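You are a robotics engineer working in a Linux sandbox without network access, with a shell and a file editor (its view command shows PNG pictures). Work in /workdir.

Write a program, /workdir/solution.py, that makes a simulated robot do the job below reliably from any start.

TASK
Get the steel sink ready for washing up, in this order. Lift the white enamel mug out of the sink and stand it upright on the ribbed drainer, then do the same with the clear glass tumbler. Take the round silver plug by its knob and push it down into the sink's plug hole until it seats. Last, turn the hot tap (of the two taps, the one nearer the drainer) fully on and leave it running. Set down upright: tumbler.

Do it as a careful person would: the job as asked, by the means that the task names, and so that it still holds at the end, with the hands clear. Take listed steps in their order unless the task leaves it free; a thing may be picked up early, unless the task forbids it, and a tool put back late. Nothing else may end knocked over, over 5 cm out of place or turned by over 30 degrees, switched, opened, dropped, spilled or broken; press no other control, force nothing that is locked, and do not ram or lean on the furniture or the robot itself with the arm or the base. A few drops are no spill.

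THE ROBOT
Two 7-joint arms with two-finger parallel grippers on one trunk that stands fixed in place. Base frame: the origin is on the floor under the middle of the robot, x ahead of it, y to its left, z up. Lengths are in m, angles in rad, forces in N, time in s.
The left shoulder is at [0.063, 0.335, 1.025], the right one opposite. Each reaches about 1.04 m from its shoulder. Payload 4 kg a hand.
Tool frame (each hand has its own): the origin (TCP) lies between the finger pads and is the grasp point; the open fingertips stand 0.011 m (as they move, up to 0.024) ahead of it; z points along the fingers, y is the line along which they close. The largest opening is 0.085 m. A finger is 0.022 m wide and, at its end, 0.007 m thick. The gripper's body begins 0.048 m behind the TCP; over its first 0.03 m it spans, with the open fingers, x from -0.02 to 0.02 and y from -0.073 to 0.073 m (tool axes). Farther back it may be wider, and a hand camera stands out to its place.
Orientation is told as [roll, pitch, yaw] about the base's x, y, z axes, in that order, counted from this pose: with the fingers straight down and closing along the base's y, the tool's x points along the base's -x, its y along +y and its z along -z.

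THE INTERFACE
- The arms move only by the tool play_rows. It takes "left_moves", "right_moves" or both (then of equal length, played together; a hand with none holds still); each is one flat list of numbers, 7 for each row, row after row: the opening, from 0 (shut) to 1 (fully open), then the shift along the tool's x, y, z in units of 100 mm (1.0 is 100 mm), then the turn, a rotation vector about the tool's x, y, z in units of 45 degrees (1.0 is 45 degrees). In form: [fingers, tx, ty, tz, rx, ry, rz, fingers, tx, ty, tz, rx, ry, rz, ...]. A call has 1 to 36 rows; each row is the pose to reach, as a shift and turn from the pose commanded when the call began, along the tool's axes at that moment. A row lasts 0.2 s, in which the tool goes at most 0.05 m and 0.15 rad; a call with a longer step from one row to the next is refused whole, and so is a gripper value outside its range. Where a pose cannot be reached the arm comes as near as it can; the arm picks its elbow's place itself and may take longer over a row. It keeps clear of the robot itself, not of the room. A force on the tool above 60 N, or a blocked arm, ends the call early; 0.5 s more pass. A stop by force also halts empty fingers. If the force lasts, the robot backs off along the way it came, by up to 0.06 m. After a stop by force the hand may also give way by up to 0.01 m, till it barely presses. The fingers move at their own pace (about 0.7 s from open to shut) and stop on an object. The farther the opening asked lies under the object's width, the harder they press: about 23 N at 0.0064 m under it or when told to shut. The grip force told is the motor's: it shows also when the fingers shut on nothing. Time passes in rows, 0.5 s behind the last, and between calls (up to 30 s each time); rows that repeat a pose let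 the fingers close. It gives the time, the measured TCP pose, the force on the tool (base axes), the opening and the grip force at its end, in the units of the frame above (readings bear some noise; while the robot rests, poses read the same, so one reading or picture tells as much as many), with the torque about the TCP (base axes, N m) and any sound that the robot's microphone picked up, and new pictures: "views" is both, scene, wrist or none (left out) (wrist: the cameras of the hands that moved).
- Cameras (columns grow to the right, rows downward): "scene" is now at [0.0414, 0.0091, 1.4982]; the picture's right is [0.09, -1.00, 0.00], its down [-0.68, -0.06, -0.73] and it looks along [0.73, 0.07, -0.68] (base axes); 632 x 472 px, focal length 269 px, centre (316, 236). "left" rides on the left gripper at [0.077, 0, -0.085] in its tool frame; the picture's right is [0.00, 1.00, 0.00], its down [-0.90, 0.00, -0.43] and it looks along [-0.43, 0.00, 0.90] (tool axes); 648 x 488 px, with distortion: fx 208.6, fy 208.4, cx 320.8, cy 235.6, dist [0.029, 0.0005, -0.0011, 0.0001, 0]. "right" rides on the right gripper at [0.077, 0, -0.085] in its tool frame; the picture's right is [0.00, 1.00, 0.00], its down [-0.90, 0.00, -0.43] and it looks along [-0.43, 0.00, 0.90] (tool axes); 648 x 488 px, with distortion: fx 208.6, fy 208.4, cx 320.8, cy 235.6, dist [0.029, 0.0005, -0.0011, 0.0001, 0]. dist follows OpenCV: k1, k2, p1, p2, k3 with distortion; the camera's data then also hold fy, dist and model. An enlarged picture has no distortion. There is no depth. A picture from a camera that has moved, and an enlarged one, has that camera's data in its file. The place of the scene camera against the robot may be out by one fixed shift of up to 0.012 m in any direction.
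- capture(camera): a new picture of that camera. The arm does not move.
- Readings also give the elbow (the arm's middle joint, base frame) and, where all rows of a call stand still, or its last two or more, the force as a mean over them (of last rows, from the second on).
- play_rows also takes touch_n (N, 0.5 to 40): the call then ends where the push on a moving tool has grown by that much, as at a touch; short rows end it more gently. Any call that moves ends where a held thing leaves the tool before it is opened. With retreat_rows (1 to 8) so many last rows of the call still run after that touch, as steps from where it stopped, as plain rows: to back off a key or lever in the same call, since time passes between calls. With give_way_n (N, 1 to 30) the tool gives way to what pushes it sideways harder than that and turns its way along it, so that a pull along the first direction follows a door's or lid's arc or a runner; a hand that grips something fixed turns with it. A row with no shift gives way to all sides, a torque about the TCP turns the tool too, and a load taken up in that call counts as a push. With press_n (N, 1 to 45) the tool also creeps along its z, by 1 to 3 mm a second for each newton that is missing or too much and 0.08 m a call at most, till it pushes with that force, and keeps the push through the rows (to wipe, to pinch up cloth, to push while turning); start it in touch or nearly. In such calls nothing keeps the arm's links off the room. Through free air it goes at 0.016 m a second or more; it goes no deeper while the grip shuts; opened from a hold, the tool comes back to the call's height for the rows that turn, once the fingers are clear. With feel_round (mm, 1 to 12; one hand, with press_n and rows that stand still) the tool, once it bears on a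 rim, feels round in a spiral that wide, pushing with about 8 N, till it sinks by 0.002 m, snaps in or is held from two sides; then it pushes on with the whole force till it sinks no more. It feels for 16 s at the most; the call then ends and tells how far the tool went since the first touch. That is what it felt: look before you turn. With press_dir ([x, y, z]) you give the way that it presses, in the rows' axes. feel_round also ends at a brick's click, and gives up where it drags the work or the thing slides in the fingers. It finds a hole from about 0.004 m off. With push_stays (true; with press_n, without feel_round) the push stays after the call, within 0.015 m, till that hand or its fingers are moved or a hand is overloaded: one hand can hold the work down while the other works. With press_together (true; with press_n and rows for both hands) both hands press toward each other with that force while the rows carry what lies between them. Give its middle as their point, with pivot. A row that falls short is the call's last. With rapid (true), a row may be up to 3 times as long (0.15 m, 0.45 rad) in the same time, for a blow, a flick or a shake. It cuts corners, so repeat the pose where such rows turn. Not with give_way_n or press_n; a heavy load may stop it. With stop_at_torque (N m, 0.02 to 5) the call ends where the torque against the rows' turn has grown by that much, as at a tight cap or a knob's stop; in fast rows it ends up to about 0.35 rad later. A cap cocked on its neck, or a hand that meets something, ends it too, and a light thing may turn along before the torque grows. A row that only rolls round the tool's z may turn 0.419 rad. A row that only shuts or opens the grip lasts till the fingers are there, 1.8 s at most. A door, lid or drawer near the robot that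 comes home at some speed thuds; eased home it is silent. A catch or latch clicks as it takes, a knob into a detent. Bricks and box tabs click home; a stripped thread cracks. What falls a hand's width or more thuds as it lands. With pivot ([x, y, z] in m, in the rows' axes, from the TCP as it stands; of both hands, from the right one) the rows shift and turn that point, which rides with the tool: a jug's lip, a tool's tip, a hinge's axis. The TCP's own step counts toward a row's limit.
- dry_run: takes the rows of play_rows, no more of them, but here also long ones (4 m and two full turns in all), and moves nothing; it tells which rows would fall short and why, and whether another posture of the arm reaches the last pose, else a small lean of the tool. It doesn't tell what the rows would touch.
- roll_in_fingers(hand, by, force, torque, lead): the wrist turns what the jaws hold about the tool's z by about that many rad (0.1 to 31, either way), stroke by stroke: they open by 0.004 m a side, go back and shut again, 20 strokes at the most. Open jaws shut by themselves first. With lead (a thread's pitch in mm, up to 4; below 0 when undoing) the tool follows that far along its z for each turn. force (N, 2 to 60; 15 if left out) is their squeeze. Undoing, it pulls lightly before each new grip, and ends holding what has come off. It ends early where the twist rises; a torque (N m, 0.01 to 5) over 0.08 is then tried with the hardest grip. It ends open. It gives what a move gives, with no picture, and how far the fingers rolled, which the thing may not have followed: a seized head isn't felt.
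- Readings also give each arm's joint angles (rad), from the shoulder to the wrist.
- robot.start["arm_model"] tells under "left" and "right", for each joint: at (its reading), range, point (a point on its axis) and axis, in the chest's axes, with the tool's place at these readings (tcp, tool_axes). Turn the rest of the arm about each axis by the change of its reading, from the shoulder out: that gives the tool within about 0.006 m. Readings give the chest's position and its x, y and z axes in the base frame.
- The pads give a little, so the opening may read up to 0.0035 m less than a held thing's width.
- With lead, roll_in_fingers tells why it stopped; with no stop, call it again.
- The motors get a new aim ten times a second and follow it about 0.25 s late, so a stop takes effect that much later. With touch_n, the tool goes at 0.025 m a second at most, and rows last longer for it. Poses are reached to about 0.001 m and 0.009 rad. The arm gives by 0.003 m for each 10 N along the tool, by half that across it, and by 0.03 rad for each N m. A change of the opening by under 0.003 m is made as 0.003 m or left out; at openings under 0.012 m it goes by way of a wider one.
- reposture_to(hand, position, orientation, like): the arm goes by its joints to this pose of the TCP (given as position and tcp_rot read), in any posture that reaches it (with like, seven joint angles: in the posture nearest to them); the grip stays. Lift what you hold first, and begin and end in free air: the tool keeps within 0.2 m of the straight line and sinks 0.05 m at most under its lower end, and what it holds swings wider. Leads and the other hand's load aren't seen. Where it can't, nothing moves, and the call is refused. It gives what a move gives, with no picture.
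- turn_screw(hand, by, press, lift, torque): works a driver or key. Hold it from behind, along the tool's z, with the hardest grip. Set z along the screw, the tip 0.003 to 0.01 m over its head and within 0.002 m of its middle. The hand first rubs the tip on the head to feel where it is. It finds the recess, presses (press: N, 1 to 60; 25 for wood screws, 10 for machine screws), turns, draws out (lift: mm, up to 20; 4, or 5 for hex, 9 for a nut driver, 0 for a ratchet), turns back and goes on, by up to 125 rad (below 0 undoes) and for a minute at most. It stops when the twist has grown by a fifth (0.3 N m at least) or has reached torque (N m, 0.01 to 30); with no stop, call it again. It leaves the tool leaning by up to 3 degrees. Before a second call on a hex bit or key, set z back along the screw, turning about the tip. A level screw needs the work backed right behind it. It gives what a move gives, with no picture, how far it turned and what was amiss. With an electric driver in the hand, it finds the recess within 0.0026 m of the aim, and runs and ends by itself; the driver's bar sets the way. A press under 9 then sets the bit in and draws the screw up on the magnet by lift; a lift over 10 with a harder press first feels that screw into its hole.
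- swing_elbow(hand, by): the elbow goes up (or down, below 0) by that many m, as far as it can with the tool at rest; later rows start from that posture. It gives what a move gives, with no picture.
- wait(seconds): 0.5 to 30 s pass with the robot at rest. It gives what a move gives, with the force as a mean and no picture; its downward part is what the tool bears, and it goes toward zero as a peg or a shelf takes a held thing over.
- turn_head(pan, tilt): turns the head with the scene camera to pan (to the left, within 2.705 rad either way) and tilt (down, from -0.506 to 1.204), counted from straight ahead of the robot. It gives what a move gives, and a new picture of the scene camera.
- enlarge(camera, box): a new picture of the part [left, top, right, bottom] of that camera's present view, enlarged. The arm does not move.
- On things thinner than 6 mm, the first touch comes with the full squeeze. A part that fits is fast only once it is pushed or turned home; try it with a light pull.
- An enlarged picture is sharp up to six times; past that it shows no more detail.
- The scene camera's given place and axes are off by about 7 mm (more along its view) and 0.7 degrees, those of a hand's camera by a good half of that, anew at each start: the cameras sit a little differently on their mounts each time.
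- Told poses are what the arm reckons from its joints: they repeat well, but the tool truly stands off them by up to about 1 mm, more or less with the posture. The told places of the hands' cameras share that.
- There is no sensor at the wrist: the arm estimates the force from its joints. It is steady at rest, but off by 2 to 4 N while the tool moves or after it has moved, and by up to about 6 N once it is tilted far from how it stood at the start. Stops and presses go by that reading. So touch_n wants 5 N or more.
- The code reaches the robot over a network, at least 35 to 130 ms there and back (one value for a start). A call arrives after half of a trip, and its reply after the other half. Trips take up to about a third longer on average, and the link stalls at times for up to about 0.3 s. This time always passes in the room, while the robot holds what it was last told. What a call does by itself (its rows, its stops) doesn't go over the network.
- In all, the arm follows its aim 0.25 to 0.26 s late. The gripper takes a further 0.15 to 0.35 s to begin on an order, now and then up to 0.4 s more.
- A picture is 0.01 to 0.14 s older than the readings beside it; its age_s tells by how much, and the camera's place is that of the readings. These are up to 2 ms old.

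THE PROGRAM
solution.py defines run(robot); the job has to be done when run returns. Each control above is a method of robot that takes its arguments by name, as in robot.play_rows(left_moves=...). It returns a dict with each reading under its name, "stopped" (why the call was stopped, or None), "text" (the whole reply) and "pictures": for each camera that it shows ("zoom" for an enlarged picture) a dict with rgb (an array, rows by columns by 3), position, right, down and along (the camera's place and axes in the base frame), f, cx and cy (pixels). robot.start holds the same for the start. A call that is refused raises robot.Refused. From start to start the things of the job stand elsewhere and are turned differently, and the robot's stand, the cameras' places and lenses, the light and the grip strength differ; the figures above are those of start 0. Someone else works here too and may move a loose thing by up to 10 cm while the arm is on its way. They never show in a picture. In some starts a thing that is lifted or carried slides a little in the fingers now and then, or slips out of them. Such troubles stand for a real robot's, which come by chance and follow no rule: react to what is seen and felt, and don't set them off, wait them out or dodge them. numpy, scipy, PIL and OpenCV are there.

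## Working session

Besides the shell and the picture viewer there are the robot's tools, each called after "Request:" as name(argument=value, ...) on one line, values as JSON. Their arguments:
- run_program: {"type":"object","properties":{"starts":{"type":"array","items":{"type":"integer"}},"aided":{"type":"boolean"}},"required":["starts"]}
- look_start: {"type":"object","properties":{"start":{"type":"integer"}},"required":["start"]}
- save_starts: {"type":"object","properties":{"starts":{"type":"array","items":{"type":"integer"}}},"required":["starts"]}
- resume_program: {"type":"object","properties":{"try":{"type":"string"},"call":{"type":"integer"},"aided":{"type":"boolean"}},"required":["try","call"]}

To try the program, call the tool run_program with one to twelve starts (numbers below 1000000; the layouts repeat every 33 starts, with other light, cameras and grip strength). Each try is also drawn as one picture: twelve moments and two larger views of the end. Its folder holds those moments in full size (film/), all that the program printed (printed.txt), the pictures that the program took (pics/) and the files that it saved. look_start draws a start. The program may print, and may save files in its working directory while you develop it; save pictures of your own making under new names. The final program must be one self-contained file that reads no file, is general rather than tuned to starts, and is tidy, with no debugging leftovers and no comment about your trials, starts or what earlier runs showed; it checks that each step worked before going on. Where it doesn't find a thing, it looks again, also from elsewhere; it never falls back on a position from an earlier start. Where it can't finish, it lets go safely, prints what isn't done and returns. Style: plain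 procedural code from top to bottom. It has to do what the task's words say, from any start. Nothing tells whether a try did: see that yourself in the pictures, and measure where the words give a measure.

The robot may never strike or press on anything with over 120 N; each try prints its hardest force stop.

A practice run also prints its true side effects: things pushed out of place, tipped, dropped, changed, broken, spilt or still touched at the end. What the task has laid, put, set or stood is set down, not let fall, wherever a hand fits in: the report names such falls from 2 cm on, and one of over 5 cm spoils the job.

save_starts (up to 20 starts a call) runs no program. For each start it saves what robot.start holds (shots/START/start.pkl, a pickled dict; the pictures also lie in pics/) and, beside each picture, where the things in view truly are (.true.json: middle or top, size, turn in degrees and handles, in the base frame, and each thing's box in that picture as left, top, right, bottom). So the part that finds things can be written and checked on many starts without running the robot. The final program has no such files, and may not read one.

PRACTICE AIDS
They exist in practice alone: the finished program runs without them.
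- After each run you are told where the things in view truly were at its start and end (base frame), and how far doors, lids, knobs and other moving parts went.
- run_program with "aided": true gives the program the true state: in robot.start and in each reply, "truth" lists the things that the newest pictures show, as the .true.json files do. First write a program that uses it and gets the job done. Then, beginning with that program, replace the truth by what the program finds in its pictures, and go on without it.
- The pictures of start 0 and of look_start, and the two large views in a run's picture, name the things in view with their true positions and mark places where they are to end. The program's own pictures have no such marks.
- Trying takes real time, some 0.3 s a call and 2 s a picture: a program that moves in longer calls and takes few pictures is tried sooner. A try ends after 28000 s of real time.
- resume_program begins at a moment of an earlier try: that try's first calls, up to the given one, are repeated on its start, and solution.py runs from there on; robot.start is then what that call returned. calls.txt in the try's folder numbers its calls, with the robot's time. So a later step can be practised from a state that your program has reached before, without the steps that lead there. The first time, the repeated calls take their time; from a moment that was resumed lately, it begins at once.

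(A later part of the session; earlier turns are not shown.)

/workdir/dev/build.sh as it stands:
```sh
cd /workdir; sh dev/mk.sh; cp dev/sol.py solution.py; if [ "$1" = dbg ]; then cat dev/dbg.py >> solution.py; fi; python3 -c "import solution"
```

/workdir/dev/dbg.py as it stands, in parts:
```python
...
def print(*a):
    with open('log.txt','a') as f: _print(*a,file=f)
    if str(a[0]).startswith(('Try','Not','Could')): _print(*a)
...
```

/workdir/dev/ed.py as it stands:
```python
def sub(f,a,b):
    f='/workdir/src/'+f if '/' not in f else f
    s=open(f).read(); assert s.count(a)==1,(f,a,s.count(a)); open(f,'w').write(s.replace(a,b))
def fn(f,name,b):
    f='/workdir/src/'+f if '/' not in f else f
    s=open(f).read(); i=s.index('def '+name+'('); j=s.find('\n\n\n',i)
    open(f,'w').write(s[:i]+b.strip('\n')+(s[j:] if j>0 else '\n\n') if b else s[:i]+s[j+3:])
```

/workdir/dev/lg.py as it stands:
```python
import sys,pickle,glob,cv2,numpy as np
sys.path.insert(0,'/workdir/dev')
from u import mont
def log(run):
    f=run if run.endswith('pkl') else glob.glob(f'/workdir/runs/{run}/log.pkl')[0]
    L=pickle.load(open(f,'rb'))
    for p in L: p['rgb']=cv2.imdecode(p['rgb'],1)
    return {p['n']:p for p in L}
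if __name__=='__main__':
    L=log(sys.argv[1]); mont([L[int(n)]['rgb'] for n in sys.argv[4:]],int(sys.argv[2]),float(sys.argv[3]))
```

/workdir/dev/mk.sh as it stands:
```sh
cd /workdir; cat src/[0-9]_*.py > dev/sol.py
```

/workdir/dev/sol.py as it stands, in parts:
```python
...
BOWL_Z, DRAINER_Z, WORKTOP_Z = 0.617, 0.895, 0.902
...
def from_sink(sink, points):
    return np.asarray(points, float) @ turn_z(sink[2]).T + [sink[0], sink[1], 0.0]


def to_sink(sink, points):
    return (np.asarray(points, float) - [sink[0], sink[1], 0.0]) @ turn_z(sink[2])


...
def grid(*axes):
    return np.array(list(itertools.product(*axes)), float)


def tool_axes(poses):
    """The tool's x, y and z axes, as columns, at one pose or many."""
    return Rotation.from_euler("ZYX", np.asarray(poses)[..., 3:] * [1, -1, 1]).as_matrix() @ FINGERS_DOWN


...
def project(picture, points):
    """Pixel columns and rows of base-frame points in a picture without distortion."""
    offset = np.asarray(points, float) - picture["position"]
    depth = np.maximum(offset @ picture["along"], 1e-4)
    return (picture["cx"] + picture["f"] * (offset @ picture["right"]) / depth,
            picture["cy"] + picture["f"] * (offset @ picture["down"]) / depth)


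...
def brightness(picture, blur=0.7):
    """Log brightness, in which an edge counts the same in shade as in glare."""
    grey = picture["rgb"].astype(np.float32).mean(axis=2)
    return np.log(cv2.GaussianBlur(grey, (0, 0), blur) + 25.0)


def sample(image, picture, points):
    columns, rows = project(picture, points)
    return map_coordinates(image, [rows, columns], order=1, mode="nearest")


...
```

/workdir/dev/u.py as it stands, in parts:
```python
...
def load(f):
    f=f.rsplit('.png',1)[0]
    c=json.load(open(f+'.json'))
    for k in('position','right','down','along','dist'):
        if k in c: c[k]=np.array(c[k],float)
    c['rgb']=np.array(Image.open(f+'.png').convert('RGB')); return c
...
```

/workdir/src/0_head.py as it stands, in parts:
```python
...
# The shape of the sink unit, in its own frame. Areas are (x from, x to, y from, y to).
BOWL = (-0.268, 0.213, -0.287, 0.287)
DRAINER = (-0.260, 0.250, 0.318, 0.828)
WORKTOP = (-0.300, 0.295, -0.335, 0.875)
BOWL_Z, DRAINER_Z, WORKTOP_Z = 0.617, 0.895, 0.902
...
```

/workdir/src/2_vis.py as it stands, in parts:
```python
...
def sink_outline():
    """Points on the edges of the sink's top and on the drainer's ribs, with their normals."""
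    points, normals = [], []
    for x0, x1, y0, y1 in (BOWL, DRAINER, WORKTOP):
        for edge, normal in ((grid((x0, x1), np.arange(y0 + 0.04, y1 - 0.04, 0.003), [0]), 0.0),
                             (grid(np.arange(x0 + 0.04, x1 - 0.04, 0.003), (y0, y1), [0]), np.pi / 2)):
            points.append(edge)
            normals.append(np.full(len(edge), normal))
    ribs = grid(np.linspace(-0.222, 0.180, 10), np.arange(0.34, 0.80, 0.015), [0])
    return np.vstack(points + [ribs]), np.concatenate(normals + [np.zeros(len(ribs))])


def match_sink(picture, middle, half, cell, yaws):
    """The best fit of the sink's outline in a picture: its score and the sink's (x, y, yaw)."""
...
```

```bash
cd /workdir && sh dev/build.sh && cp -r src dev/src_before_robust; for r in runs/026_*; do echo "== $r"; ls $r; grep -E "^(Try|Not|Could|Done)|  ! call" $r/log.txt | cut -c1-260 | uniq -c | head -24; done
```

```text
== runs/026_start1
calls.txt
film.png
log.pkl
log.txt
printed.txt
solution.py
      1 Done: find the sink
      1 Done: stand the mug on the drainer
      1 Trying again: the tumbler is no longer where it was.
      1 Done: stand the tumbler on the drainer
      1 Done: seat the plug
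      1   ! call 138 ['the right forearm leant on something, up to 53 N', 'hardest press of base, trunk or arm so far: 47 N']
      1   ! call 139 ['the right forearm leant on something, up to 47 N', 'hardest press of base, trunk or arm so far: 47 N']
      1 Try: setup the fingers missed the plug
      1   ! call 140 ['the right forearm leant on something, up to 48 N', 'hardest press of base, trunk or arm so far: 48 N']
      1   ! call 141 ['the right forearm leant on something, up to 46 N', 'hardest press of base, trunk or arm so far: 48 N']
      1   ! call 142 ['hardest press of base, trunk or arm so far: 48 N']
      1   ! call 143 ['hardest press of base, trunk or arm so far: 48 N']
      1   ! call 145 ['hardest press of base, trunk or arm so far: 48 N']
      1   ! call 147 ['hardest press of base, trunk or arm so far: 48 N']
      1   ! call 149 ['hardest press of base, trunk or arm so far: 48 N']
      1   ! call 150 ['hardest press of base, trunk or arm so far: 48 N']
      1   ! call 151 ['hardest press of base, trunk or arm so far: 48 N']
      1   ! call 152 ['hardest press of base, trunk or arm so far: 48 N']
      1   ! call 153 ['hardest press of base, trunk or arm so far: 48 N']
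      1   ! call 154 ['hardest press of base, trunk or arm so far: 48 N']
      1   ! call 155 ['hardest press of base, trunk or arm so far: 48 N']
      1   ! call 156 ['hardest press of base, trunk or arm so far: 48 N']
      1   ! call 157 ['hardest press of base, trunk or arm so far: 48 N']
      1   ! call 158 ['hardest press of base, trunk or arm so far: 48 N']
== runs/026_start11
calls.txt
film.png
log.pkl
log.txt
printed.txt
solution.py
      1 Done: find the sink
      1 Trying again: the mug is no longer where it was.
      1 Done: stand the mug on the drainer
      1 Done: stand the tumbler on the drainer
      1 Done: seat the plug
      1   ! call 131 ['the right forearm leant on something, up to 58 N', 'hardest press of base, trunk or arm so far: 56 N']
      1   ! call 132 ['the right forearm leant on something, up to 58 N', 'hardest press of base, trunk or arm so far: 58 N']
      1 Try: setup the fingers missed the plug
      1   ! call 133 ['the right forearm leant on something, up to 57 N', 'hardest press of base, trunk or arm so far: 58 N']
      1   ! call 134 ['the right forearm leant on something, up to 49 N', 'hardest press of base, trunk or arm so far: 58 N']
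      1   ! call 135 ['hardest press of base, trunk or arm so far: 58 N']
      1   ! call 136 ['hardest press of base, trunk or arm so far: 58 N']
      1   ! call 138 ['hardest press of base, trunk or arm so far: 58 N']
      1   ! call 140 ['hardest press of base, trunk or arm so far: 58 N']
      1   ! call 142 ['hardest press of base, trunk or arm so far: 58 N']
      1   ! call 143 ['hardest press of base, trunk or arm so far: 58 N']
      1   ! call 144 ['hardest press of base, trunk or arm so far: 58 N']
      1   ! call 145 ['hardest press of base, trunk or arm so far: 58 N']
      1   ! call 146 ['hardest press of base, trunk or arm so far: 58 N']
      1   ! call 147 ['hardest press of base, trunk or arm so far: 58 N']
      1   ! call 148 ['hardest press of base, trunk or arm so far: 58 N']
      1   ! call 149 ['hardest press of base, trunk or arm so far: 58 N']
      1   ! call 150 ['hardest press of base, trunk or arm so far: 58 N']
      1   ! call 151 ['hardest press of base, trunk or arm so far: 58 N']
== runs/026_start12
calls.txt
film.png
log.pkl
log.txt
printed.txt
solution.py
      1 Done: find the sink
      1 Done: stand the mug on the drainer
      1 Done: stand the tumbler on the drainer
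      1 Done: seat the plug
      1   ! call 108 ['heard: thud']
      1   ! call 146 ['stopped in row 10 (left hand): the held thing left the tool; the commanded pose is now the measured one']
      1 Trying again: stopped in row 10 (left hand): the held thing left the tool; the commanded pose is now the measured one.
      9 Trying again: the hand fell short of its pose.
      1 Try: drop 0 [-0.01  0.12  0.87] False 110
      1 Done: turn the hot tap fully on
== runs/026_start19
calls.txt
film.png
log.pkl
log.txt
printed.txt
solution.py
      1 Done: find the sink
      1 Done: stand the mug on the drainer
      1 Done: stand the tumbler on the drainer
      1 Done: seat the plug
      1   ! call 160 ['the right forearm leant on something, up to 55 N', 'hardest press of base, trunk or arm so far: 53 N']
      1   ! call 161 ['the right forearm leant on something, up to 53 N', 'hardest press of base, trunk or arm so far: 53 N']
      1 Try: setup the fingers missed the plug
      1   ! call 162 ['the right forearm leant on something, up to 53 N', 'hardest press of base, trunk or arm so far: 53 N']
      1   ! call 163 ['the right forearm leant on something, up to 53 N', 'hardest press of base, trunk or arm so far: 53 N']
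      1   ! call 164 ['hardest press of base, trunk or arm so far: 53 N']
      1   ! call 165 ['hardest press of base, trunk or arm so far: 53 N']
      1   ! call 167 ['hardest press of base, trunk or arm so far: 53 N']
      1   ! call 169 ['hardest press of base, trunk or arm so far: 53 N']
      1   ! call 171 ['hardest press of base, trunk or arm so far: 53 N']
      1   ! call 172 ['hardest press of base, trunk or arm so far: 53 N']
      1   ! call 173 ['hardest press of base, trunk or arm so far: 53 N']
      1   ! call 174 ['hardest press of base, trunk or arm so far: 53 N']
      1   ! call 175 ['hardest press of base, trunk or arm so far: 53 N']
      1   ! call 176 ['hardest press of base, trunk or arm so far: 53 N']
      1   ! call 177 ['hardest press of base, trunk or arm so far: 53 N']
      1   ! call 178 ['hardest press of base, trunk or arm so far: 53 N']
      1   ! call 179 ['hardest press of base, trunk or arm so far: 53 N']
      1   ! call 180 ['hardest press of base, trunk or arm so far: 53 N']
      1   ! call 181 ['hardest press of base, trunk or arm so far: 53 N']
== runs/026_start31
calls.txt
film.png
log.pkl
log.txt
printed.txt
solution.py
      1 Done: find the sink
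      1 Done: stand the mug on the drainer
      1 Done: stand the tumbler on the drainer
      1 Done: seat the plug
     10 Trying again: the fingers met something on their way down to the plug.
      1 Try: drop 0 [-0.06 -0.04  0.73] False 175
      1 Done: turn the hot tap fully on
== runs/026_start6
calls.txt
film.png
log.pkl
log.txt
printed.txt
solution.py
      1 Done: find the sink
      1 Trying again: the mug is no longer where it was.
      1 Done: stand the mug on the drainer
      1 Done: stand the tumbler on the drainer
      1 Done: seat the plug
      1   ! call 161 ['the right forearm leant on something, up to 13 N']
      1   ! call 162 ['the right forearm leant on something, up to 17 N']
      1   ! call 163 ['the right forearm leant on something, up to 17 N']
      1   ! call 166 ['heard: thud']
      1 Try: drop 0 [-0.06  0.23  0.87] True 53
      1   ! call 209 ['stops so far: 1, the hardest at 64 N', 'stopped in row 30 (right hand): the force on the tool passed its limit at 64 N (the readings are from after the stop); the commanded pose is now the measured one']
      1 Try: setup stopped in row 30 (right hand): the force on the tool passed its limit at 64 N (the readings are from after the stop); the commanded pose is now the measured one
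      1 Trying again: there is no clear way for the hand.
     10 Could not back off: there is no clear way for the hand.
      1 Not done: turn the hot tap fully on
     10 Could not back off: there is no clear way for the hand.
```

```bash
cd /workdir && python3 - <<'E'
import pickle,numpy as np,glob
s=pickle.load(open(sorted(glob.glob('shots/*/start.pkl'))[0],'rb'))
np.set_printoptions(precision=3,suppress=True,linewidth=200)
print(s.keys())
for k,v in s['arm_model']['left'].items(): print(k,np.array(v))
for k,v in s['arm_model']['right'].items(): print(k,np.array(v))
print(s['text'][:1500])
E
python3 dev/t12.py 021 022 023
```

```text
dict_keys(['stopped', 'text', 'clock', 'left_position', 'left_tcp_rot', 'left_ft_force', 'left_torque', 'left_grip_width', 'left_finger_force', 'left_joint angles', 'left_elbow', 'right_position', 'right_tcp_rot', 'right_ft_force', 'right_torque', 'right_grip_width', 'right_finger_force', 'right_joint angles', 'right_elbow', 'chest position', 'chest axes', 'head pan, tilt', 'pictures', 'arm_model'])
at [ 0.504  0.066 -0.031  1.163  0.002  1.914  2.608]
range [[-3.054  3.054]
 [-2.199  2.199]
 [-3.054  3.054]
 [ 0.035  2.531]
 [-3.054  3.054]
 [-2.042  2.042]
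 [-3.054  3.054]]
point [[ 0.06   0.33  -0.128]
 [ 0.063  0.335  0.   ]
 [ 0.078  0.334  0.21 ]
 [ 0.087  0.321  0.42 ]
 [ 0.253  0.216  0.49 ]
 [ 0.338  0.165  0.525]
 [ 0.338  0.165  0.358]]
axis [[ 0.     0.    -1.   ]
 [ 0.483  0.876  0.   ]
 [ 0.058 -0.032  0.998]
 [ 0.509  0.86  -0.002]
 [ 0.811 -0.479  0.335]
 [ 0.509  0.861  0.   ]
 [-0.001  0.001 -1.   ]]
slides [False False False False False False False]
tcp [0.338 0.165 0.216]
tool_axes [[-1.     0.     0.001]
 [ 0.     1.     0.001]
 [-0.001  0.001 -1.   ]]
at [ 0.517  0.03   0.001  1.288 -0.002  1.825  2.621]
range [[-3.054  3.054]
 [-2.199  2.199]
 [-3.054  3.054]
 [ 0.035  2.531]
 [-3.054  3.054]
 [-2.042  2.042]
 [-3.054  3.054]]
point [[ 0.06  -0.33  -0.128]
 [ 0.063 -0.335  0.   ]
 [ 0.071 -0.337  0.21 ]
 [ 0.074 -0.328  0.421]
 [ 0.246 -0.223  0.473]
 [ 0.335 -0.173  0.499]
 [ 0.335 -0.172  0.332]]
axis [[ 0.     0.     1.   ]
 [-0.494  0.869  0.   ]
 [-0.026 -0.015 -1.   ]
 [-0.493  0.87   0.   ]
 [-0.842 -0.478 -0.251]
 [-0.494  0.87   0.002]
 [ 0.001 -0.001  1.   ]]
slides [False False False False False False False]
tcp [ 0.335 -0.172  0.19 ]
tool_axes [[-1.     0.004  0.001]
 [ 0.004  1.     0.001]
 [-0.001  0.001 -1.   ]]
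clock: 0.0
left_position: [0.3382, 0.165, 1.2406]
left_tcp_rot: [0.0, 0.0, 0.0]
left_ft_force: [0.0, 0.0, 0.0]
left_torque: [0.0, 0.0, 0.0]
left_grip_width: 0.0853
left_finger_force: 0.1
left_joint angles: [0.504, 0.066, -0.031, 1.162, 0.002, 1.913, 2.608]
left_elbow: [0.087, 0.3212, 1.4451]
right_position: [0.3347, -0.1723, 1.2147]
right_tcp_rot: [0.002, 0.001, -0.003]
right_ft_force: [0.0, 0.0, 0.0]
right_torque: [0.0, 0.0, 0.0]
right_grip_width: 0.0853
right_finger_force: 0.1
right_joint angles: [0.517, 0.03, 0.002, 1.288, -0.002, 1.824, 2.621]
right_elbow: [0.0739, -0.3279, 1.445]
chest position: [-0.0001, -0.0001, 1.0248]
chest axes: [[1.0, -0.0004, 0.0], [0.0004, 1.0, 0.0], [0.0, 0.0, 1.0]]
head pan, tilt: [0.094, 0.749]
sink err mean [-0.0052 -0.0019 -0.0018] std [0.0036 0.0024 0.0056] max [0.0154 0.0066 0.0191]
0.35 4 [0.08 0.1  0.26 0.32]
0.4 2 [0.1  0.32 0.5  0.54]
0.45 9 [0.11 0.19 0.36 0.4 ]
0.5 14 [0.1  0.17 0.49 0.53]
0.55 32 [0.04 0.18 0.39 0.58]
0.6 54 [0.   0.24 0.44 0.67]
0.65 154 [0.   0.22 0.41 0.73]
0.7 24 [0.   0.12 0.41 0.61]
021_start101 left [ 0.58 -0.38  0.69 -1.22  0.6   0.  ] 0.71 0.12 [0.067 0.067 0.066] 0.064
023_start132 left [ 0.62 -0.36  0.69 -1.05  0.6  -0.  ] 0.72 0.0 [0.071 0.071 0.071] 0.08
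022_start122 right [ 0.7  -0.34  0.69  0.    0.6   0.  ] 0.46 0.11 [0.073 0.073 0.073] 0.073
021_start103 left [ 0.84 -0.08  0.68 -0.35  0.6   0.  ] 0.71 0.15 [0.076 0.074 0.077] 0.085
022_start113 right [ 0.87 -0.44  0.69  0.35  0.6  -0.  ] 0.67 0.27 [0.075 0.075 0.075] 0.069
022_start117 left [ 0.59 -0.28  0.68 -0.7   0.37 -0.  ] 0.7 0.0 [0.075 0.075 0.075] 0.058
021_start107 left [ 0.57 -0.33  0.69 -1.39  0.6   0.  ] 0.69 0.15 [0.083 0.084 0.082] 0.081
023_start135 right [ 0.86 -0.33  0.69  0.18  0.52  0.  ] 0.64 0.23 [0.083 0.083 0.083] 0.067

022_start117 left [ 0.59 -0.28  0.68 -0.7   0.37 -0.  ] 0.7 0.0 [0.075 0.075 0.075] 0.058
021_start101 left [ 0.58 -0.38  0.69 -1.22  0.6   0.  ] 0.71 0.12 [0.067 0.067 0.066] 0.064
023_start135 right [ 0.86 -0.33  0.69  0.18  0.52  0.  ] 0.64 0.23 [0.083 0.083 0.083] 0.067
022_start113 right [ 0.87 -0.44  0.69  0.35  0.6  -0.  ] 0.67 0.27 [0.075 0.075 0.075] 0.069
022_start122 right [ 0.7  -0.34  0.69  0.    0.6   0.  ] 0.46 0.11 [0.073 0.073 0.073] 0.073
022_start123 right [ 0.54 -0.39  0.69 -0.7   0.    0.01] 0.48 0.18 [0.121 0.121 0.121] 0.073
```

```bash
cd /workdir && for s in 1 11 19 6; do echo == $s; grep -n -B6 -A3 -m1 "leant" runs/026_start$s/log.txt | cut -c1-250; done; echo; echo == 31; grep -n -B8 -A3 -m1 "fingers met" runs/026_start31/log.txt | cut -c1-290; echo == 12;  grep -n -B12 -A3 -m1 "fell short" runs/026_start12/log.txt | cut -c1-290; cat dev/t11.py; head -5 runs/026_start12/calls.txt | cut -c1-300
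```

```text
== 1
100-  261 locate pic#133 plug [ 0.7306 -0.2267  0.617 ] 0.03 -> (0.9896, [ 0.7306 -0.2267  0.617 ]) ERR [0.6 0.3 0.5] tilt 0 yaw 38.0
101-  261 fit_upturned_plug (pic#133) [ 0.7306 -0.2267  0.617 ] 0.015 -> (0.07625, [ 0.7476 -0.2147  0.617 ], 3.84) 
102-  261 is_look_alike pic#133 plug [ 0.7306 -0.2267  0.617 ] -> False 
103-  261 inspect plug [ 0.7306 -0.2267  0.617 ] -> True {foot=[ 0.7306 -0.2267  0.617 ] handle=None}
104-  265 locate pic#135 plug [ 0.7306 -0.2267  0.617 ] 0.02 -> (0.9961, [ 0.7301 -0.2265  0.617 ]) ERR [0.1 0.5 0.5] tilt 0 yaw 38.0
105-  267 locate pic#137 plug [ 0.7301 -0.2265  0.617 ] 0.02 -> (0.8618, [ 0.7304 -0.227   0.617 ]) ERR [ 0.4 -0.   0.5] tilt 0 yaw 38.0
106:  ! call 138 ['the right forearm leant on something, up to 53 N', 'hardest press of base, trunk or arm so far: 47 N']
107-  269 feel_toward [ 0.724  -0.2347  0.6516  0.8727  0.9     0.    ] 7 0.005 -> False at [ 0.7279 -0.2253  0.6651  0.9046  0.911  -0.025 ] F [-0.3  0.5 -2. ] w 0.0449 el 1.028
108-  ! call 139 ['the right forearm leant on something, up to 47 N', 'hardest press of base, trunk or arm so far: 47 N']
109-  270 set_fingers 0 -> None at [ 0.7281 -0.2243  0.6653  0.9166  0.915  -0.037 ] F [-0.9  0.1 -1.8] w 0.0 el 1.027
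== 11
99-  228 locate pic#122 plug [ 0.7303 -0.1259  0.617 ] 0.03 -> (1.008, [ 0.7303 -0.1264  0.617 ]) ERR [ 0.3  0.6 -0.5] tilt 0 yaw 149.0
100-  228 fit_upturned_plug (pic#122) [ 0.7303 -0.1264  0.617 ] 0.015 -> (0.06857, [ 0.7513 -0.1434  0.617 ], 2.356) 
101-  228 is_look_alike pic#122 plug [ 0.7303 -0.1264  0.617 ] -> False 
102-  228 inspect plug [ 0.7303 -0.1259  0.617 ] -> True {foot=[ 0.7303 -0.1264  0.617 ] handle=None}
103-  244 locate pic#128 plug [ 0.7303 -0.1264  0.617 ] 0.02 -> (1.002, [ 0.7298 -0.1257  0.617 ]) ERR [-0.2  1.3 -0.5] tilt 0 yaw 149.0
104-  246 locate pic#130 plug [ 0.7298 -0.1257  0.617 ] 0.02 -> (0.8236, [ 0.7303 -0.1257  0.617 ]) ERR [ 0.3  1.3 -0.5] tilt 0 yaw 149.0
105:  ! call 131 ['the right forearm leant on something, up to 58 N', 'hardest press of base, trunk or arm so far: 56 N']
106-  248 feel_toward [ 0.7239 -0.1335  0.6516  0.8727  0.9     0.    ] 7 0.005 -> False at [ 0.7305 -0.129   0.6713  0.9146  0.915  -0.038 ] F [-1.3  0.4 -0.3] w 0.0435 el 1.053
107-  ! call 132 ['the right forearm leant on something, up to 58 N', 'hardest press of base, trunk or arm so far: 58 N']
108-  249 set_fingers 0 -> None at [ 0.7301 -0.1282  0.6713  0.9166  0.915  -0.036 ] F [-0.5  1.1 -1.3] w 0.0 el 1.053
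== 19
132-  306 locate pic#155 plug [ 0.7299 -0.1772  0.617 ] 0.03 -> (0.9925, [ 0.7292 -0.1777  0.617 ]) ERR [-0.8  0.3  0.5] tilt 0 yaw 150.0
133-  306 fit_upturned_plug (pic#155) [ 0.7292 -0.1777  0.617 ] 0.015 -> (0.09012, [ 0.7472 -0.1667  0.617 ], 3.665) 
134-  306 is_look_alike pic#155 plug [ 0.7292 -0.1777  0.617 ] -> False 
135-  306 inspect plug [ 0.7299 -0.1772  0.617 ] -> True {foot=[ 0.7292 -0.1777  0.617 ] handle=None}
136-  310 locate pic#157 plug [ 0.7292 -0.1777  0.617 ] 0.02 -> (0.9882, [ 0.7297 -0.1782  0.617 ]) ERR [-0.3 -0.2  0.5] tilt 0 yaw 150.0
137-  312 locate pic#159 plug [ 0.7297 -0.1782  0.617 ] 0.02 -> (0.8482, [ 0.73   -0.1782  0.617 ]) ERR [ 0.  -0.2  0.5] tilt 0 yaw 150.0
138:  ! call 160 ['the right forearm leant on something, up to 55 N', 'hardest press of base, trunk or arm so far: 53 N']
139-  313 feel_toward [ 0.7236 -0.1859  0.6516  0.8727  0.9     0.    ] 7 0.005 -> False at [ 0.7311 -0.184   0.6706  0.9126  0.909  -0.046 ] F [ 0.6 -1.2  0.6] w 0.0439 el 1.0491
140-  ! call 161 ['the right forearm leant on something, up to 53 N', 'hardest press of base, trunk or arm so far: 53 N']
141-  315 set_fingers 0 -> None at [ 0.7318 -0.1827  0.6704  0.9146  0.911  -0.047 ] F [-0.5 -1.1  0.4] w 0.0 el 1.0479
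== 6
126-  278 locate pic#156 plug [ 0.7309 -0.2765  0.617 ] 0.03 -> (1.004, [ 0.7314 -0.2765  0.617 ]) ERR [1.4 0.5 0.5] tilt 0 yaw 0.0
127-  278 fit_upturned_plug (pic#156) [ 0.7314 -0.2765  0.617 ] 0.015 -> (0.1056, [ 0.7114 -0.2555  0.617 ], 5.323) 
128-  278 is_look_alike pic#156 plug [ 0.7314 -0.2765  0.617 ] -> False 
129-  278 inspect plug [ 0.7309 -0.2765  0.617 ] -> True {foot=[ 0.7314 -0.2765  0.617 ] handle=None}
130-  282 locate pic#158 plug [ 0.7314 -0.2765  0.617 ] 0.02 -> (1, [ 0.7307 -0.2753  0.617 ]) ERR [0.7 1.7 0.5] tilt 0 yaw 0.0
131-  284 locate pic#160 plug [ 0.7307 -0.2753  0.617 ] 0.02 -> (0.8699, [ 0.7295 -0.2753  0.617 ]) ERR [-0.5  1.7  0.5] tilt 0 yaw 0.0
132:  ! call 161 ['the right forearm leant on something, up to 13 N']
133-  286 feel_toward [ 0.7231 -0.283   0.6516  0.8727  0.9     0.    ] 7 0.005 -> False at [ 0.725  -0.282   0.655   0.8816  0.897  -0.005 ] F [ 2.5 -0.2  2.8] w 0.0441 el 1.0322
134-  ! call 162 ['the right forearm leant on something, up to 17 N']
135-  287 set_fingers 0 -> None at [ 0.7251 -0.281   0.6559  0.8766  0.899   0.003 ] F [ 1.5 -1.8  3.5] w 0.0206 el 1.0311

== 31
120-  240 locate pic#128 plug [ 0.3392 -0.6327  0.617 ] 0.03 -> (1.038, [ 0.3385 -0.6327  0.617 ]) ERR [-0.5  1.3  0.5] tilt 0 yaw 91.0
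121-  240 fit_upturned_plug (pic#128) [ 0.3385 -0.6327  0.617 ] 0.015 -> (0.06711, [ 0.3555 -0.6347  0.617 ], 3.229) 
122-  240 is_look_alike pic#128 plug [ 0.3385 -0.6327  0.617 ] -> False 
123-  240 inspect plug [ 0.3392 -0.6327  0.617 ] -> True {foot=[ 0.3385 -0.6327  0.617 ] handle=None}
124-  240 plan_carry plug [ 0.3385 -0.6327  0.617 ] [[ 0.567  -0.5346  0.617 ]] [0.] 0.3 -> {cost=0.522 hand=right held=[-0.     0.     0.035] take=[ 0.3385 -0.6327  0.652   0.1745  0.      0.    ] put=[ 0.567  -0.5346  0.652  -0.3491  0.      0.    ] spot=[ 0.567  -0.5346  0.617 ]} 
125-  245 locate pic#131 plug [ 0.3385 -0.6327  0.617 ] 0.02 -> (0.8531, [ 0.3392 -0.6327  0.617 ]) ERR [0.2 1.3 0.5] tilt 0 yaw 91.0
126-  247 locate pic#133 plug [ 0.3392 -0.6327  0.617 ] 0.02 -> (0.8871, [ 0.3402 -0.6327  0.617 ]) ERR [1.2 1.3 0.5] tilt 0 yaw 91.0
127-  248 feel_toward [ 0.3402 -0.6327  0.652   0.1745  0.      0.    ] 7 0.005 -> True at [ 0.3434 -0.6319  0.6815  0.1816 -0.024  -0.016 ] F [-0.2  0.8  0.6] w 0.0443 el 1.2891
128:Trying again: the fingers met something on their way down to the plug.
129-  249 set_fingers 0.044 -> None at [ 0.3436 -0.6314  0.6817  0.1816 -0.019  -0.012 ] F [-0.3  0.9  0.4] w 0.0443 el 1.2889
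130-  252 feel_toward [ 0.3436 -0.6314  0.7417  0.1816 -0.019  -0.012 ] 20 0.005 -> False at [ 0.3433 -0.6313  0.7414  0.1816 -0.019  -0.012 ] F [-0.5 -0.2 -0.1] w 0.0443 el 1.3302
131-  257 set_fingers 0.085 -> None at [ 0.3199 -0.5585  0.8088 -1.3076  0.002   0.    ] F [-0.5  0.  -0.4] w 0.0853 el 1.396
== 12
134-  288 inspect plug [0.7449 0.3563 0.617 ] -> False None
135-  290 locate pic#159 plug [0.6609 0.4103 0.617 ] 0.03 -> (0.7283, [0.6603 0.4122 0.617 ]) ERR [-4.7 -2.8 -3.5] tilt 138 yaw 136.0
136-  290 fit_upturned_plug (pic#159) [0.6603 0.4122 0.617 ] 0.015 -> (0.4792, [0.6583 0.4102 0.617 ], 0.6109) 
137-  290 is_look_alike pic#159 plug [0.6603 0.4122 0.617 ] -> True 
138-  290 inspect plug [0.6609 0.4103 0.617 ] -> False None
139-  295 locate pic#163 plug [0.7521 0.3575 0.617 ] 0.03 -> (0.8794, [0.7432 0.3483 0.617 ]) ERR [ 78.2 -66.7  -3.5] tilt 138 yaw 136.0
140-  295 is_look_alike pic#163 plug [0.7432 0.3483 0.617 ] -> True 
141-  295 inspect plug [0.7521 0.3575 0.617 ] -> False None
142-  297 locate pic#165 plug [0.6633 0.4127 0.617 ] 0.03 -> (0.7071, [0.6648 0.4107 0.617 ]) ERR [-0.2 -4.3 -3.5] tilt 138 yaw 136.0
143-  297 fit_upturned_plug (pic#165) [0.6648 0.4107 0.617 ] 0.015 -> (0.4721, [0.6588 0.4087 0.617 ], 0.6109) 
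144-  297 is_look_alike pic#165 plug [0.6648 0.4107 0.617 ] -> True 
145-  297 inspect plug [0.6633 0.4127 0.617 ] -> False None
146:Trying again: the hand fell short of its pose.
147-  304 set_fingers 0.085 -> None at [0.3613 0.6336 1.0647 0.7746 0.103  0.002 ] F [0.6 0.1 0.4] w 0.0849 el 1.3538
148-Trying again: the hand fell short of its pose.
149-  306 set_fingers 0.085 -> None at [0.3606 0.6351 1.0667 0.7686 0.108  0.003 ] F [ 0.4 -0.6 -0.5] w 0.0849 el 1.3558
import sys,pickle; sys.path.insert(0,'/workdir/dev')
from lg import *
from sol import *
def show(run,pose,hand='right'):
    L=log(run); sink=list(L.values())[-1]['sink']; job=SimpleNamespace(sink=sink,things={})
    pose=np.array([pose]); w,e,s,r=posture(hand,pose); b=hand_balls(.044)
    mid=pose[0,:3]+b[:,:3]@tool_axes(pose[0]).T
    print(run,'sink',sink,'wrist',w,'elbow',e,s,r,'local',to_sink(sink,pose[0,:3])); print(' hand',(room_around(job,mid,None)-b[:,3]).round(3)); print(' forearm',(room_around(job,np.linspace(w[0],e[0],15),None)).round(3))
if __name__=='__main__':
    show('026_start1',[0.7279,-0.2253,0.6651,0.9046,0.911,-0.025]); show('026_start1',[0.724,-0.2347,0.6516,0.8727,0.9,0])
    show('026_start11',[0.7301,-0.1282,0.6713,0.9166,0.915,-0.036]); show('026_start6',[0.7232,-0.2854,0.6517,0.8776,0.901,-0.007])
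    show('026_start31',[0.3434,-0.6319,0.6815,0.1816,-0.024,-0.016])
    show('026_start12',[0.3613,0.6336,1.0647,0.7746,0.103,0.002],'left')
1 3.0 s play_rows
2 6.0 s play_rows
3 10.4 s play_rows
4 14.9 s play_rows
5 16.0 s turn_head
```

```bash
cd /workdir && cat > dev/t13.py <<'E'
import sys,re; sys.path.insert(0,'/workdir/dev')
from lg import *
from sol import *
PX=[];PY=[];PD=[]
xs=np.arange(-.34,.34,.001); ys=np.arange(-.38,.92,.001)
for f in sorted(glob.glob('/workdir/runs/02[123]_start*/log.txt')):
    run=f.split('/')[-2]; T=open(f).read()
    n,s=re.findall(r'match_sink pic#(\d+).*-> \([\d.]+, \[([^\]]*)\]',T)[-1]; sink=np.array(s.split(),float)
    true=np.array([.748,.3555,np.pi/4]) if sink[2]>.4 else np.array([.568,-.535,-np.pi/4]) if sink[2]<-.4 else np.array([.73,-.128+round((sink[1]+.128)/.05)*.05,0])
    p=log(run)[int(n)]; p={**p,'position':p['position']+tool_axes(p['pose'])@p['shift']}
    im=brightness(p,.5)
    P=from_sink(true,grid(xs,ys,[WORKTOP_Z])); V=sample(im,p,P).reshape(len(xs),len(ys))
    u,v=project(p,P); V[((u<0)|(u>p['rgb'].shape[1])|(v<0)|(v>p['rgb'].shape[0])).reshape(V.shape)]=np.nan
    gx,gy=np.abs(np.gradient(V))
    PX.append(np.nanmedian(gx[:,(ys>-.05)&(ys<.24)],1)); PD.append(np.nanmedian(gx[:,(ys>.36)&(ys<.7)],1)); PY.append(np.nanmedian(gy[(xs>-.15)&(xs<.1)],0))
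from scipy.signal import find_peaks
for nm,P,t in(('bowl x',PX,xs),('drainer x',PD,xs),('y',PY,ys)):
    m=np.nan_to_num(np.nanmean(P,0)); k=find_peaks(m,prominence=.002)[0]; print(nm,[(round(t[i],3),round(float(m[i]),3)) for i in k])
E
python3 -W ignore dev/t13.py | sed 's/np.float64//g'
```

```text
Traceback (most recent call last):
  File "/workdir/dev/t13.py", line 10, in <module>
    p=log(run)[int(n)]; p={**p,'position':p['position']+tool_axes(p['pose'])@p['shift']}
      ~~~^^^^^
  File "/workdir/dev/lg.py", line 5, in log
    f=run if run.endswith('pkl') else glob.glob(f'/workdir/runs/{run}/log.pkl')[0]
                                      ~~~~~~~~~~~~~~~~~~~~~~~~~~~~~~~~~~~~~~~~~^^^
IndexError: list index out of range
```

```bash
cd /workdir && ls runs/*/log.pkl | wc -l; ls -la runs/02[1-6]_*/log.pkl | head -50; ls runs/021_start100; du -sh runs; df -h /workdir | tail -1
```

```text
92
-rw-r--r-- 1 agent agent 11986794 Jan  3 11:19 runs/021_start100/log.pkl
-rw-r--r-- 1 agent agent 13609613 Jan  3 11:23 runs/021_start101/log.pkl
-rw-r--r-- 1 agent agent 14916782 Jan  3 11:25 runs/021_start102/log.pkl
-rw-r--r-- 1 agent agent 12947580 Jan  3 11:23 runs/021_start103/log.pkl
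-rw-r--r-- 1 agent agent 12590471 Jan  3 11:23 runs/021_start104/log.pkl
-rw-r--r-- 1 agent agent 15110981 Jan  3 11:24 runs/021_start105/log.pkl
-rw-r--r-- 1 agent agent 15175286 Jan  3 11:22 runs/021_start106/log.pkl
-rw-r--r-- 1 agent agent 16542309 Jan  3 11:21 runs/021_start107/log.pkl
-rw-r--r-- 1 agent agent 13962810 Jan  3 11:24 runs/021_start108/log.pkl
-rw-r--r-- 1 agent agent 15197382 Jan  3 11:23 runs/021_start109/log.pkl
-rw-r--r-- 1 agent agent 11452990 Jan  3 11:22 runs/021_start110/log.pkl
-rw-r--r-- 1 agent agent 13198152 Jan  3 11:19 runs/021_start111/log.pkl
-rw-r--r-- 1 agent agent 13669931 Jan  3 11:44 runs/022_start112/log.pkl
-rw-r--r-- 1 agent agent 13747639 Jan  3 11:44 runs/022_start113/log.pkl
-rw-r--r-- 1 agent agent 10518175 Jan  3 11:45 runs/022_start114/log.pkl
-rw-r--r-- 1 agent agent 15061159 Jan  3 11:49 runs/022_start115/log.pkl
-rw-r--r-- 1 agent agent 18035680 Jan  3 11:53 runs/022_start116/log.pkl
-rw-r--r-- 1 agent agent 14095405 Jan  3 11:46 runs/022_start117/log.pkl
-rw-r--r-- 1 agent agent 16381718 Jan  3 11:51 runs/022_start118/log.pkl
-rw-r--r-- 1 agent agent 13449488 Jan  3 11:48 runs/022_start119/log.pkl
-rw-r--r-- 1 agent agent 16760746 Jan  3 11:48 runs/022_start120/log.pkl
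-rw-r--r-- 1 agent agent 12222083 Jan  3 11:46 runs/022_start121/log.pkl
-rw-r--r-- 1 agent agent 13672338 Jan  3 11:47 runs/022_start122/log.pkl
-rw-r--r-- 1 agent agent 17096203 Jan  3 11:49 runs/022_start123/log.pkl
-rw-r--r-- 1 agent agent 16418616 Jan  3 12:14 runs/023_start124/log.pkl
-rw-r--r-- 1 agent agent 14221068 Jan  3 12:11 runs/023_start125/log.pkl
-rw-r--r-- 1 agent agent 13538554 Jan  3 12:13 runs/023_start126/log.pkl
-rw-r--r-- 1 agent agent 12851276 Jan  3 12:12 runs/023_start127/log.pkl
-rw-r--r-- 1 agent agent 16662945 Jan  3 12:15 runs/023_start128/log.pkl
-rw-r--r-- 1 agent agent 13769313 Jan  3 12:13 runs/023_start129/log.pkl
-rw-r--r-- 1 agent agent 17217062 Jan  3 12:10 runs/023_start130/log.pkl
-rw-r--r-- 1 agent agent 13961576 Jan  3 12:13 runs/023_start131/log.pkl
-rw-r--r-- 1 agent agent 17960681 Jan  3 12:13 runs/023_start132/log.pkl
-rw-r--r-- 1 agent agent 14358344 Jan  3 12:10 runs/023_start135/log.pkl
-rw-r--r-- 1 agent agent 13102631 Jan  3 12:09 runs/023_start144/log.pkl
-rw-r--r-- 1 agent agent 12733553 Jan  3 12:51 runs/024_start139/log.pkl
-rw-r--r-- 1 agent agent 15906173 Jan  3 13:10 runs/025_start102/log.pkl
-rw-r--r-- 1 agent agent 14870087 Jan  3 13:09 runs/025_start105/log.pkl
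-rw-r--r-- 1 agent agent 15870114 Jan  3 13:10 runs/025_start118/log.pkl
-rw-r--r-- 1 agent agent 15994149 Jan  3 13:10 runs/025_start132/log.pkl
-rw-r--r-- 1 agent agent 20916340 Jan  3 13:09 runs/025_start139/log.pkl
-rw-r--r-- 1 agent agent 14180102 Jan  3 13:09 runs/025_start23/log.pkl
-rw-r--r-- 1 agent agent 16608375 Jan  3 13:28 runs/026_start1/log.pkl
-rw-r--r-- 1 agent agent 19234291 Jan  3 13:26 runs/026_start11/log.pkl
-rw-r--r-- 1 agent agent 25492282 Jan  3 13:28 runs/026_start12/log.pkl
-rw-r--r-- 1 agent agent 20945334 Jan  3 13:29 runs/026_start19/log.pkl
-rw-r--r-- 1 agent agent 32113966 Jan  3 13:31 runs/026_start31/log.pkl
-rw-r--r-- 1 agent agent 25367192 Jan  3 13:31 runs/026_start6/log.pkl
calls.txt
film.png
log.pkl
log.txt
printed.txt
solution.py
1.8G	runs
/dev/vda        252G  3.3G   78G   4% /
```

```bash
cd /workdir && sed -i "s#02\[123\]_start\*/log.txt')):#02[123]_start*/log.pkl')):\n    f=f[:-3]+'txt'#" dev/t13.py && python3 -W ignore dev/t13.py | sed 's/np.float64//g'
```

```text
bowl x [((-0.306), 0.088), ((-0.294), 0.031), ((-0.291), 0.032), ((-0.272), 0.163), ((-0.228), 0.056), ((-0.221), 0.037), ((-0.004), 0.01), ((0.023), 0.013), ((0.03), 0.024), ((0.034), 0.058), ((0.041), 0.085), ((0.05), 0.039), ((0.081), 0.015), ((0.204), 0.149), ((0.211), 0.076), ((0.235), 0.013), ((0.282), 0.026), ((0.288), 0.036), ((0.294), 0.052), ((0.305), 0.022)]
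drainer x [((-0.306), 0.044), ((-0.272), 0.043), ((-0.261), 0.051), ((-0.223), 0.078), ((-0.22), 0.08), ((-0.184), 0.041), ((-0.179), 0.083), ((-0.176), 0.085), ((-0.135), 0.08), ((-0.132), 0.089), ((-0.096), 0.043), ((-0.093), 0.049), ((-0.09), 0.076), ((-0.088), 0.079), ((-0.052), 0.037), ((-0.049), 0.05), ((-0.046), 0.072), ((-0.044), 0.06), ((-0.005), 0.049), ((-0.002), 0.073), ((0.001), 0.056), ((0.038), 0.051), ((0.042), 0.071), ((0.074), 0.015), ((0.082), 0.062), ((0.086), 0.076), ((0.126), 0.07), ((0.13), 0.071), ((0.17), 0.075), ((0.174), 0.079), ((0.239), 0.028), ((0.244), 0.056), ((0.249), 0.026), ((0.26), 0.029), ((0.295), 0.054), ((0.3), 0.033)]
y [((-0.06), 0.025), ((-0.052), 0.055), ((-0.045), 0.054), ((-0.036), 0.027), ((0.013), 0.019), ((0.263), 0.044), ((0.269), 0.086), ((0.272), 0.079), ((0.276), 0.06), ((0.286), 0.117), ((0.306), 0.107), ((0.316), 0.124), ((0.342), 0.005), ((0.798), 0.01), ((0.817), 0.141), ((0.827), 0.227)]
```

```bash
cd /workdir && cat > dev/t14.py <<'E'
import sys,re; sys.path.insert(0,'/workdir/dev')
from lg import *
from sol import *
from multiprocessing import Pool
def one(f):
    f=f[:-3]+'txt'; run=f.split('/')[-2]; T=open(f).read()
    a=re.findall(r'match_sink pic#(\d+).*-> \([\d.]+, \[([^\]]*)\]',T); n,s=a[-1]; sink=np.array(s.split(),float)
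    true=np.array([.748,.3555,np.pi/4]) if sink[2]>.4 else np.array([.568,-.535,-np.pi/4]) if sink[2]<-.4 else np.array([.73,-.128+round((sink[1]+.128)/.05)*.05,0])
    p=log(run)[int(n)]; s0=p['sink']; p={**p,'position':p['position']+tool_axes(p['pose'])@p['shift']}
    sc,s=match_sink(p,from_sink(s0,[-0.02, 0.27, WORKTOP_Z]),.75,.003,s0[2]+np.radians(np.arange(-4,4.1,.25)))
    return [*to_sink(true,[*s[:2],0])[:2],s[2]-true[2],sc]
E=np.array(Pool(4).map(one,sorted(glob.glob('/workdir/runs/02[123]_start*/log.pkl'))))
print('mean',E.mean(0),'std',E.std(0),'max',np.abs(E).max(0),'min score',E[:,3].min())
E
python3 dev/t14.py
python3 - <<'E'
import sys; sys.path.insert(0,'/workdir/dev')
from ed import *
sub('0_head.py','''BOWL = (-0.268, 0.213, -0.287, 0.287)
DRAINER = (-0.260, 0.250, 0.318, 0.828)
WORKTOP = (-0.300, 0.295, -0.335, 0.875)''','''BOWL = (-0.272, 0.208, -0.286, 0.286)
DRAINER = (-0.262, 0.244, 0.316, 0.827)
WORKTOP = (-0.305, 0.293, -0.337, 0.873)''')
sub('2_vis.py','np.linspace(-0.222, 0.180, 10)','np.linspace(-0.222, 0.172, 10)')
E
sh dev/mk.sh; python3 dev/t14.py; nproc
```

```text
mean [-0.0052 -0.002  -0.0016  0.5134] std [0.0037 0.0024 0.0056 0.023 ] max [0.0154 0.0066 0.0191 0.5985] min score 0.4825243353843689
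mean [-0.0009 -0.0007 -0.0039  0.5175] std [0.004  0.0026 0.0066 0.0242] max [0.0111 0.0052 0.02   0.6005] min score 0.48224520683288574
2
```

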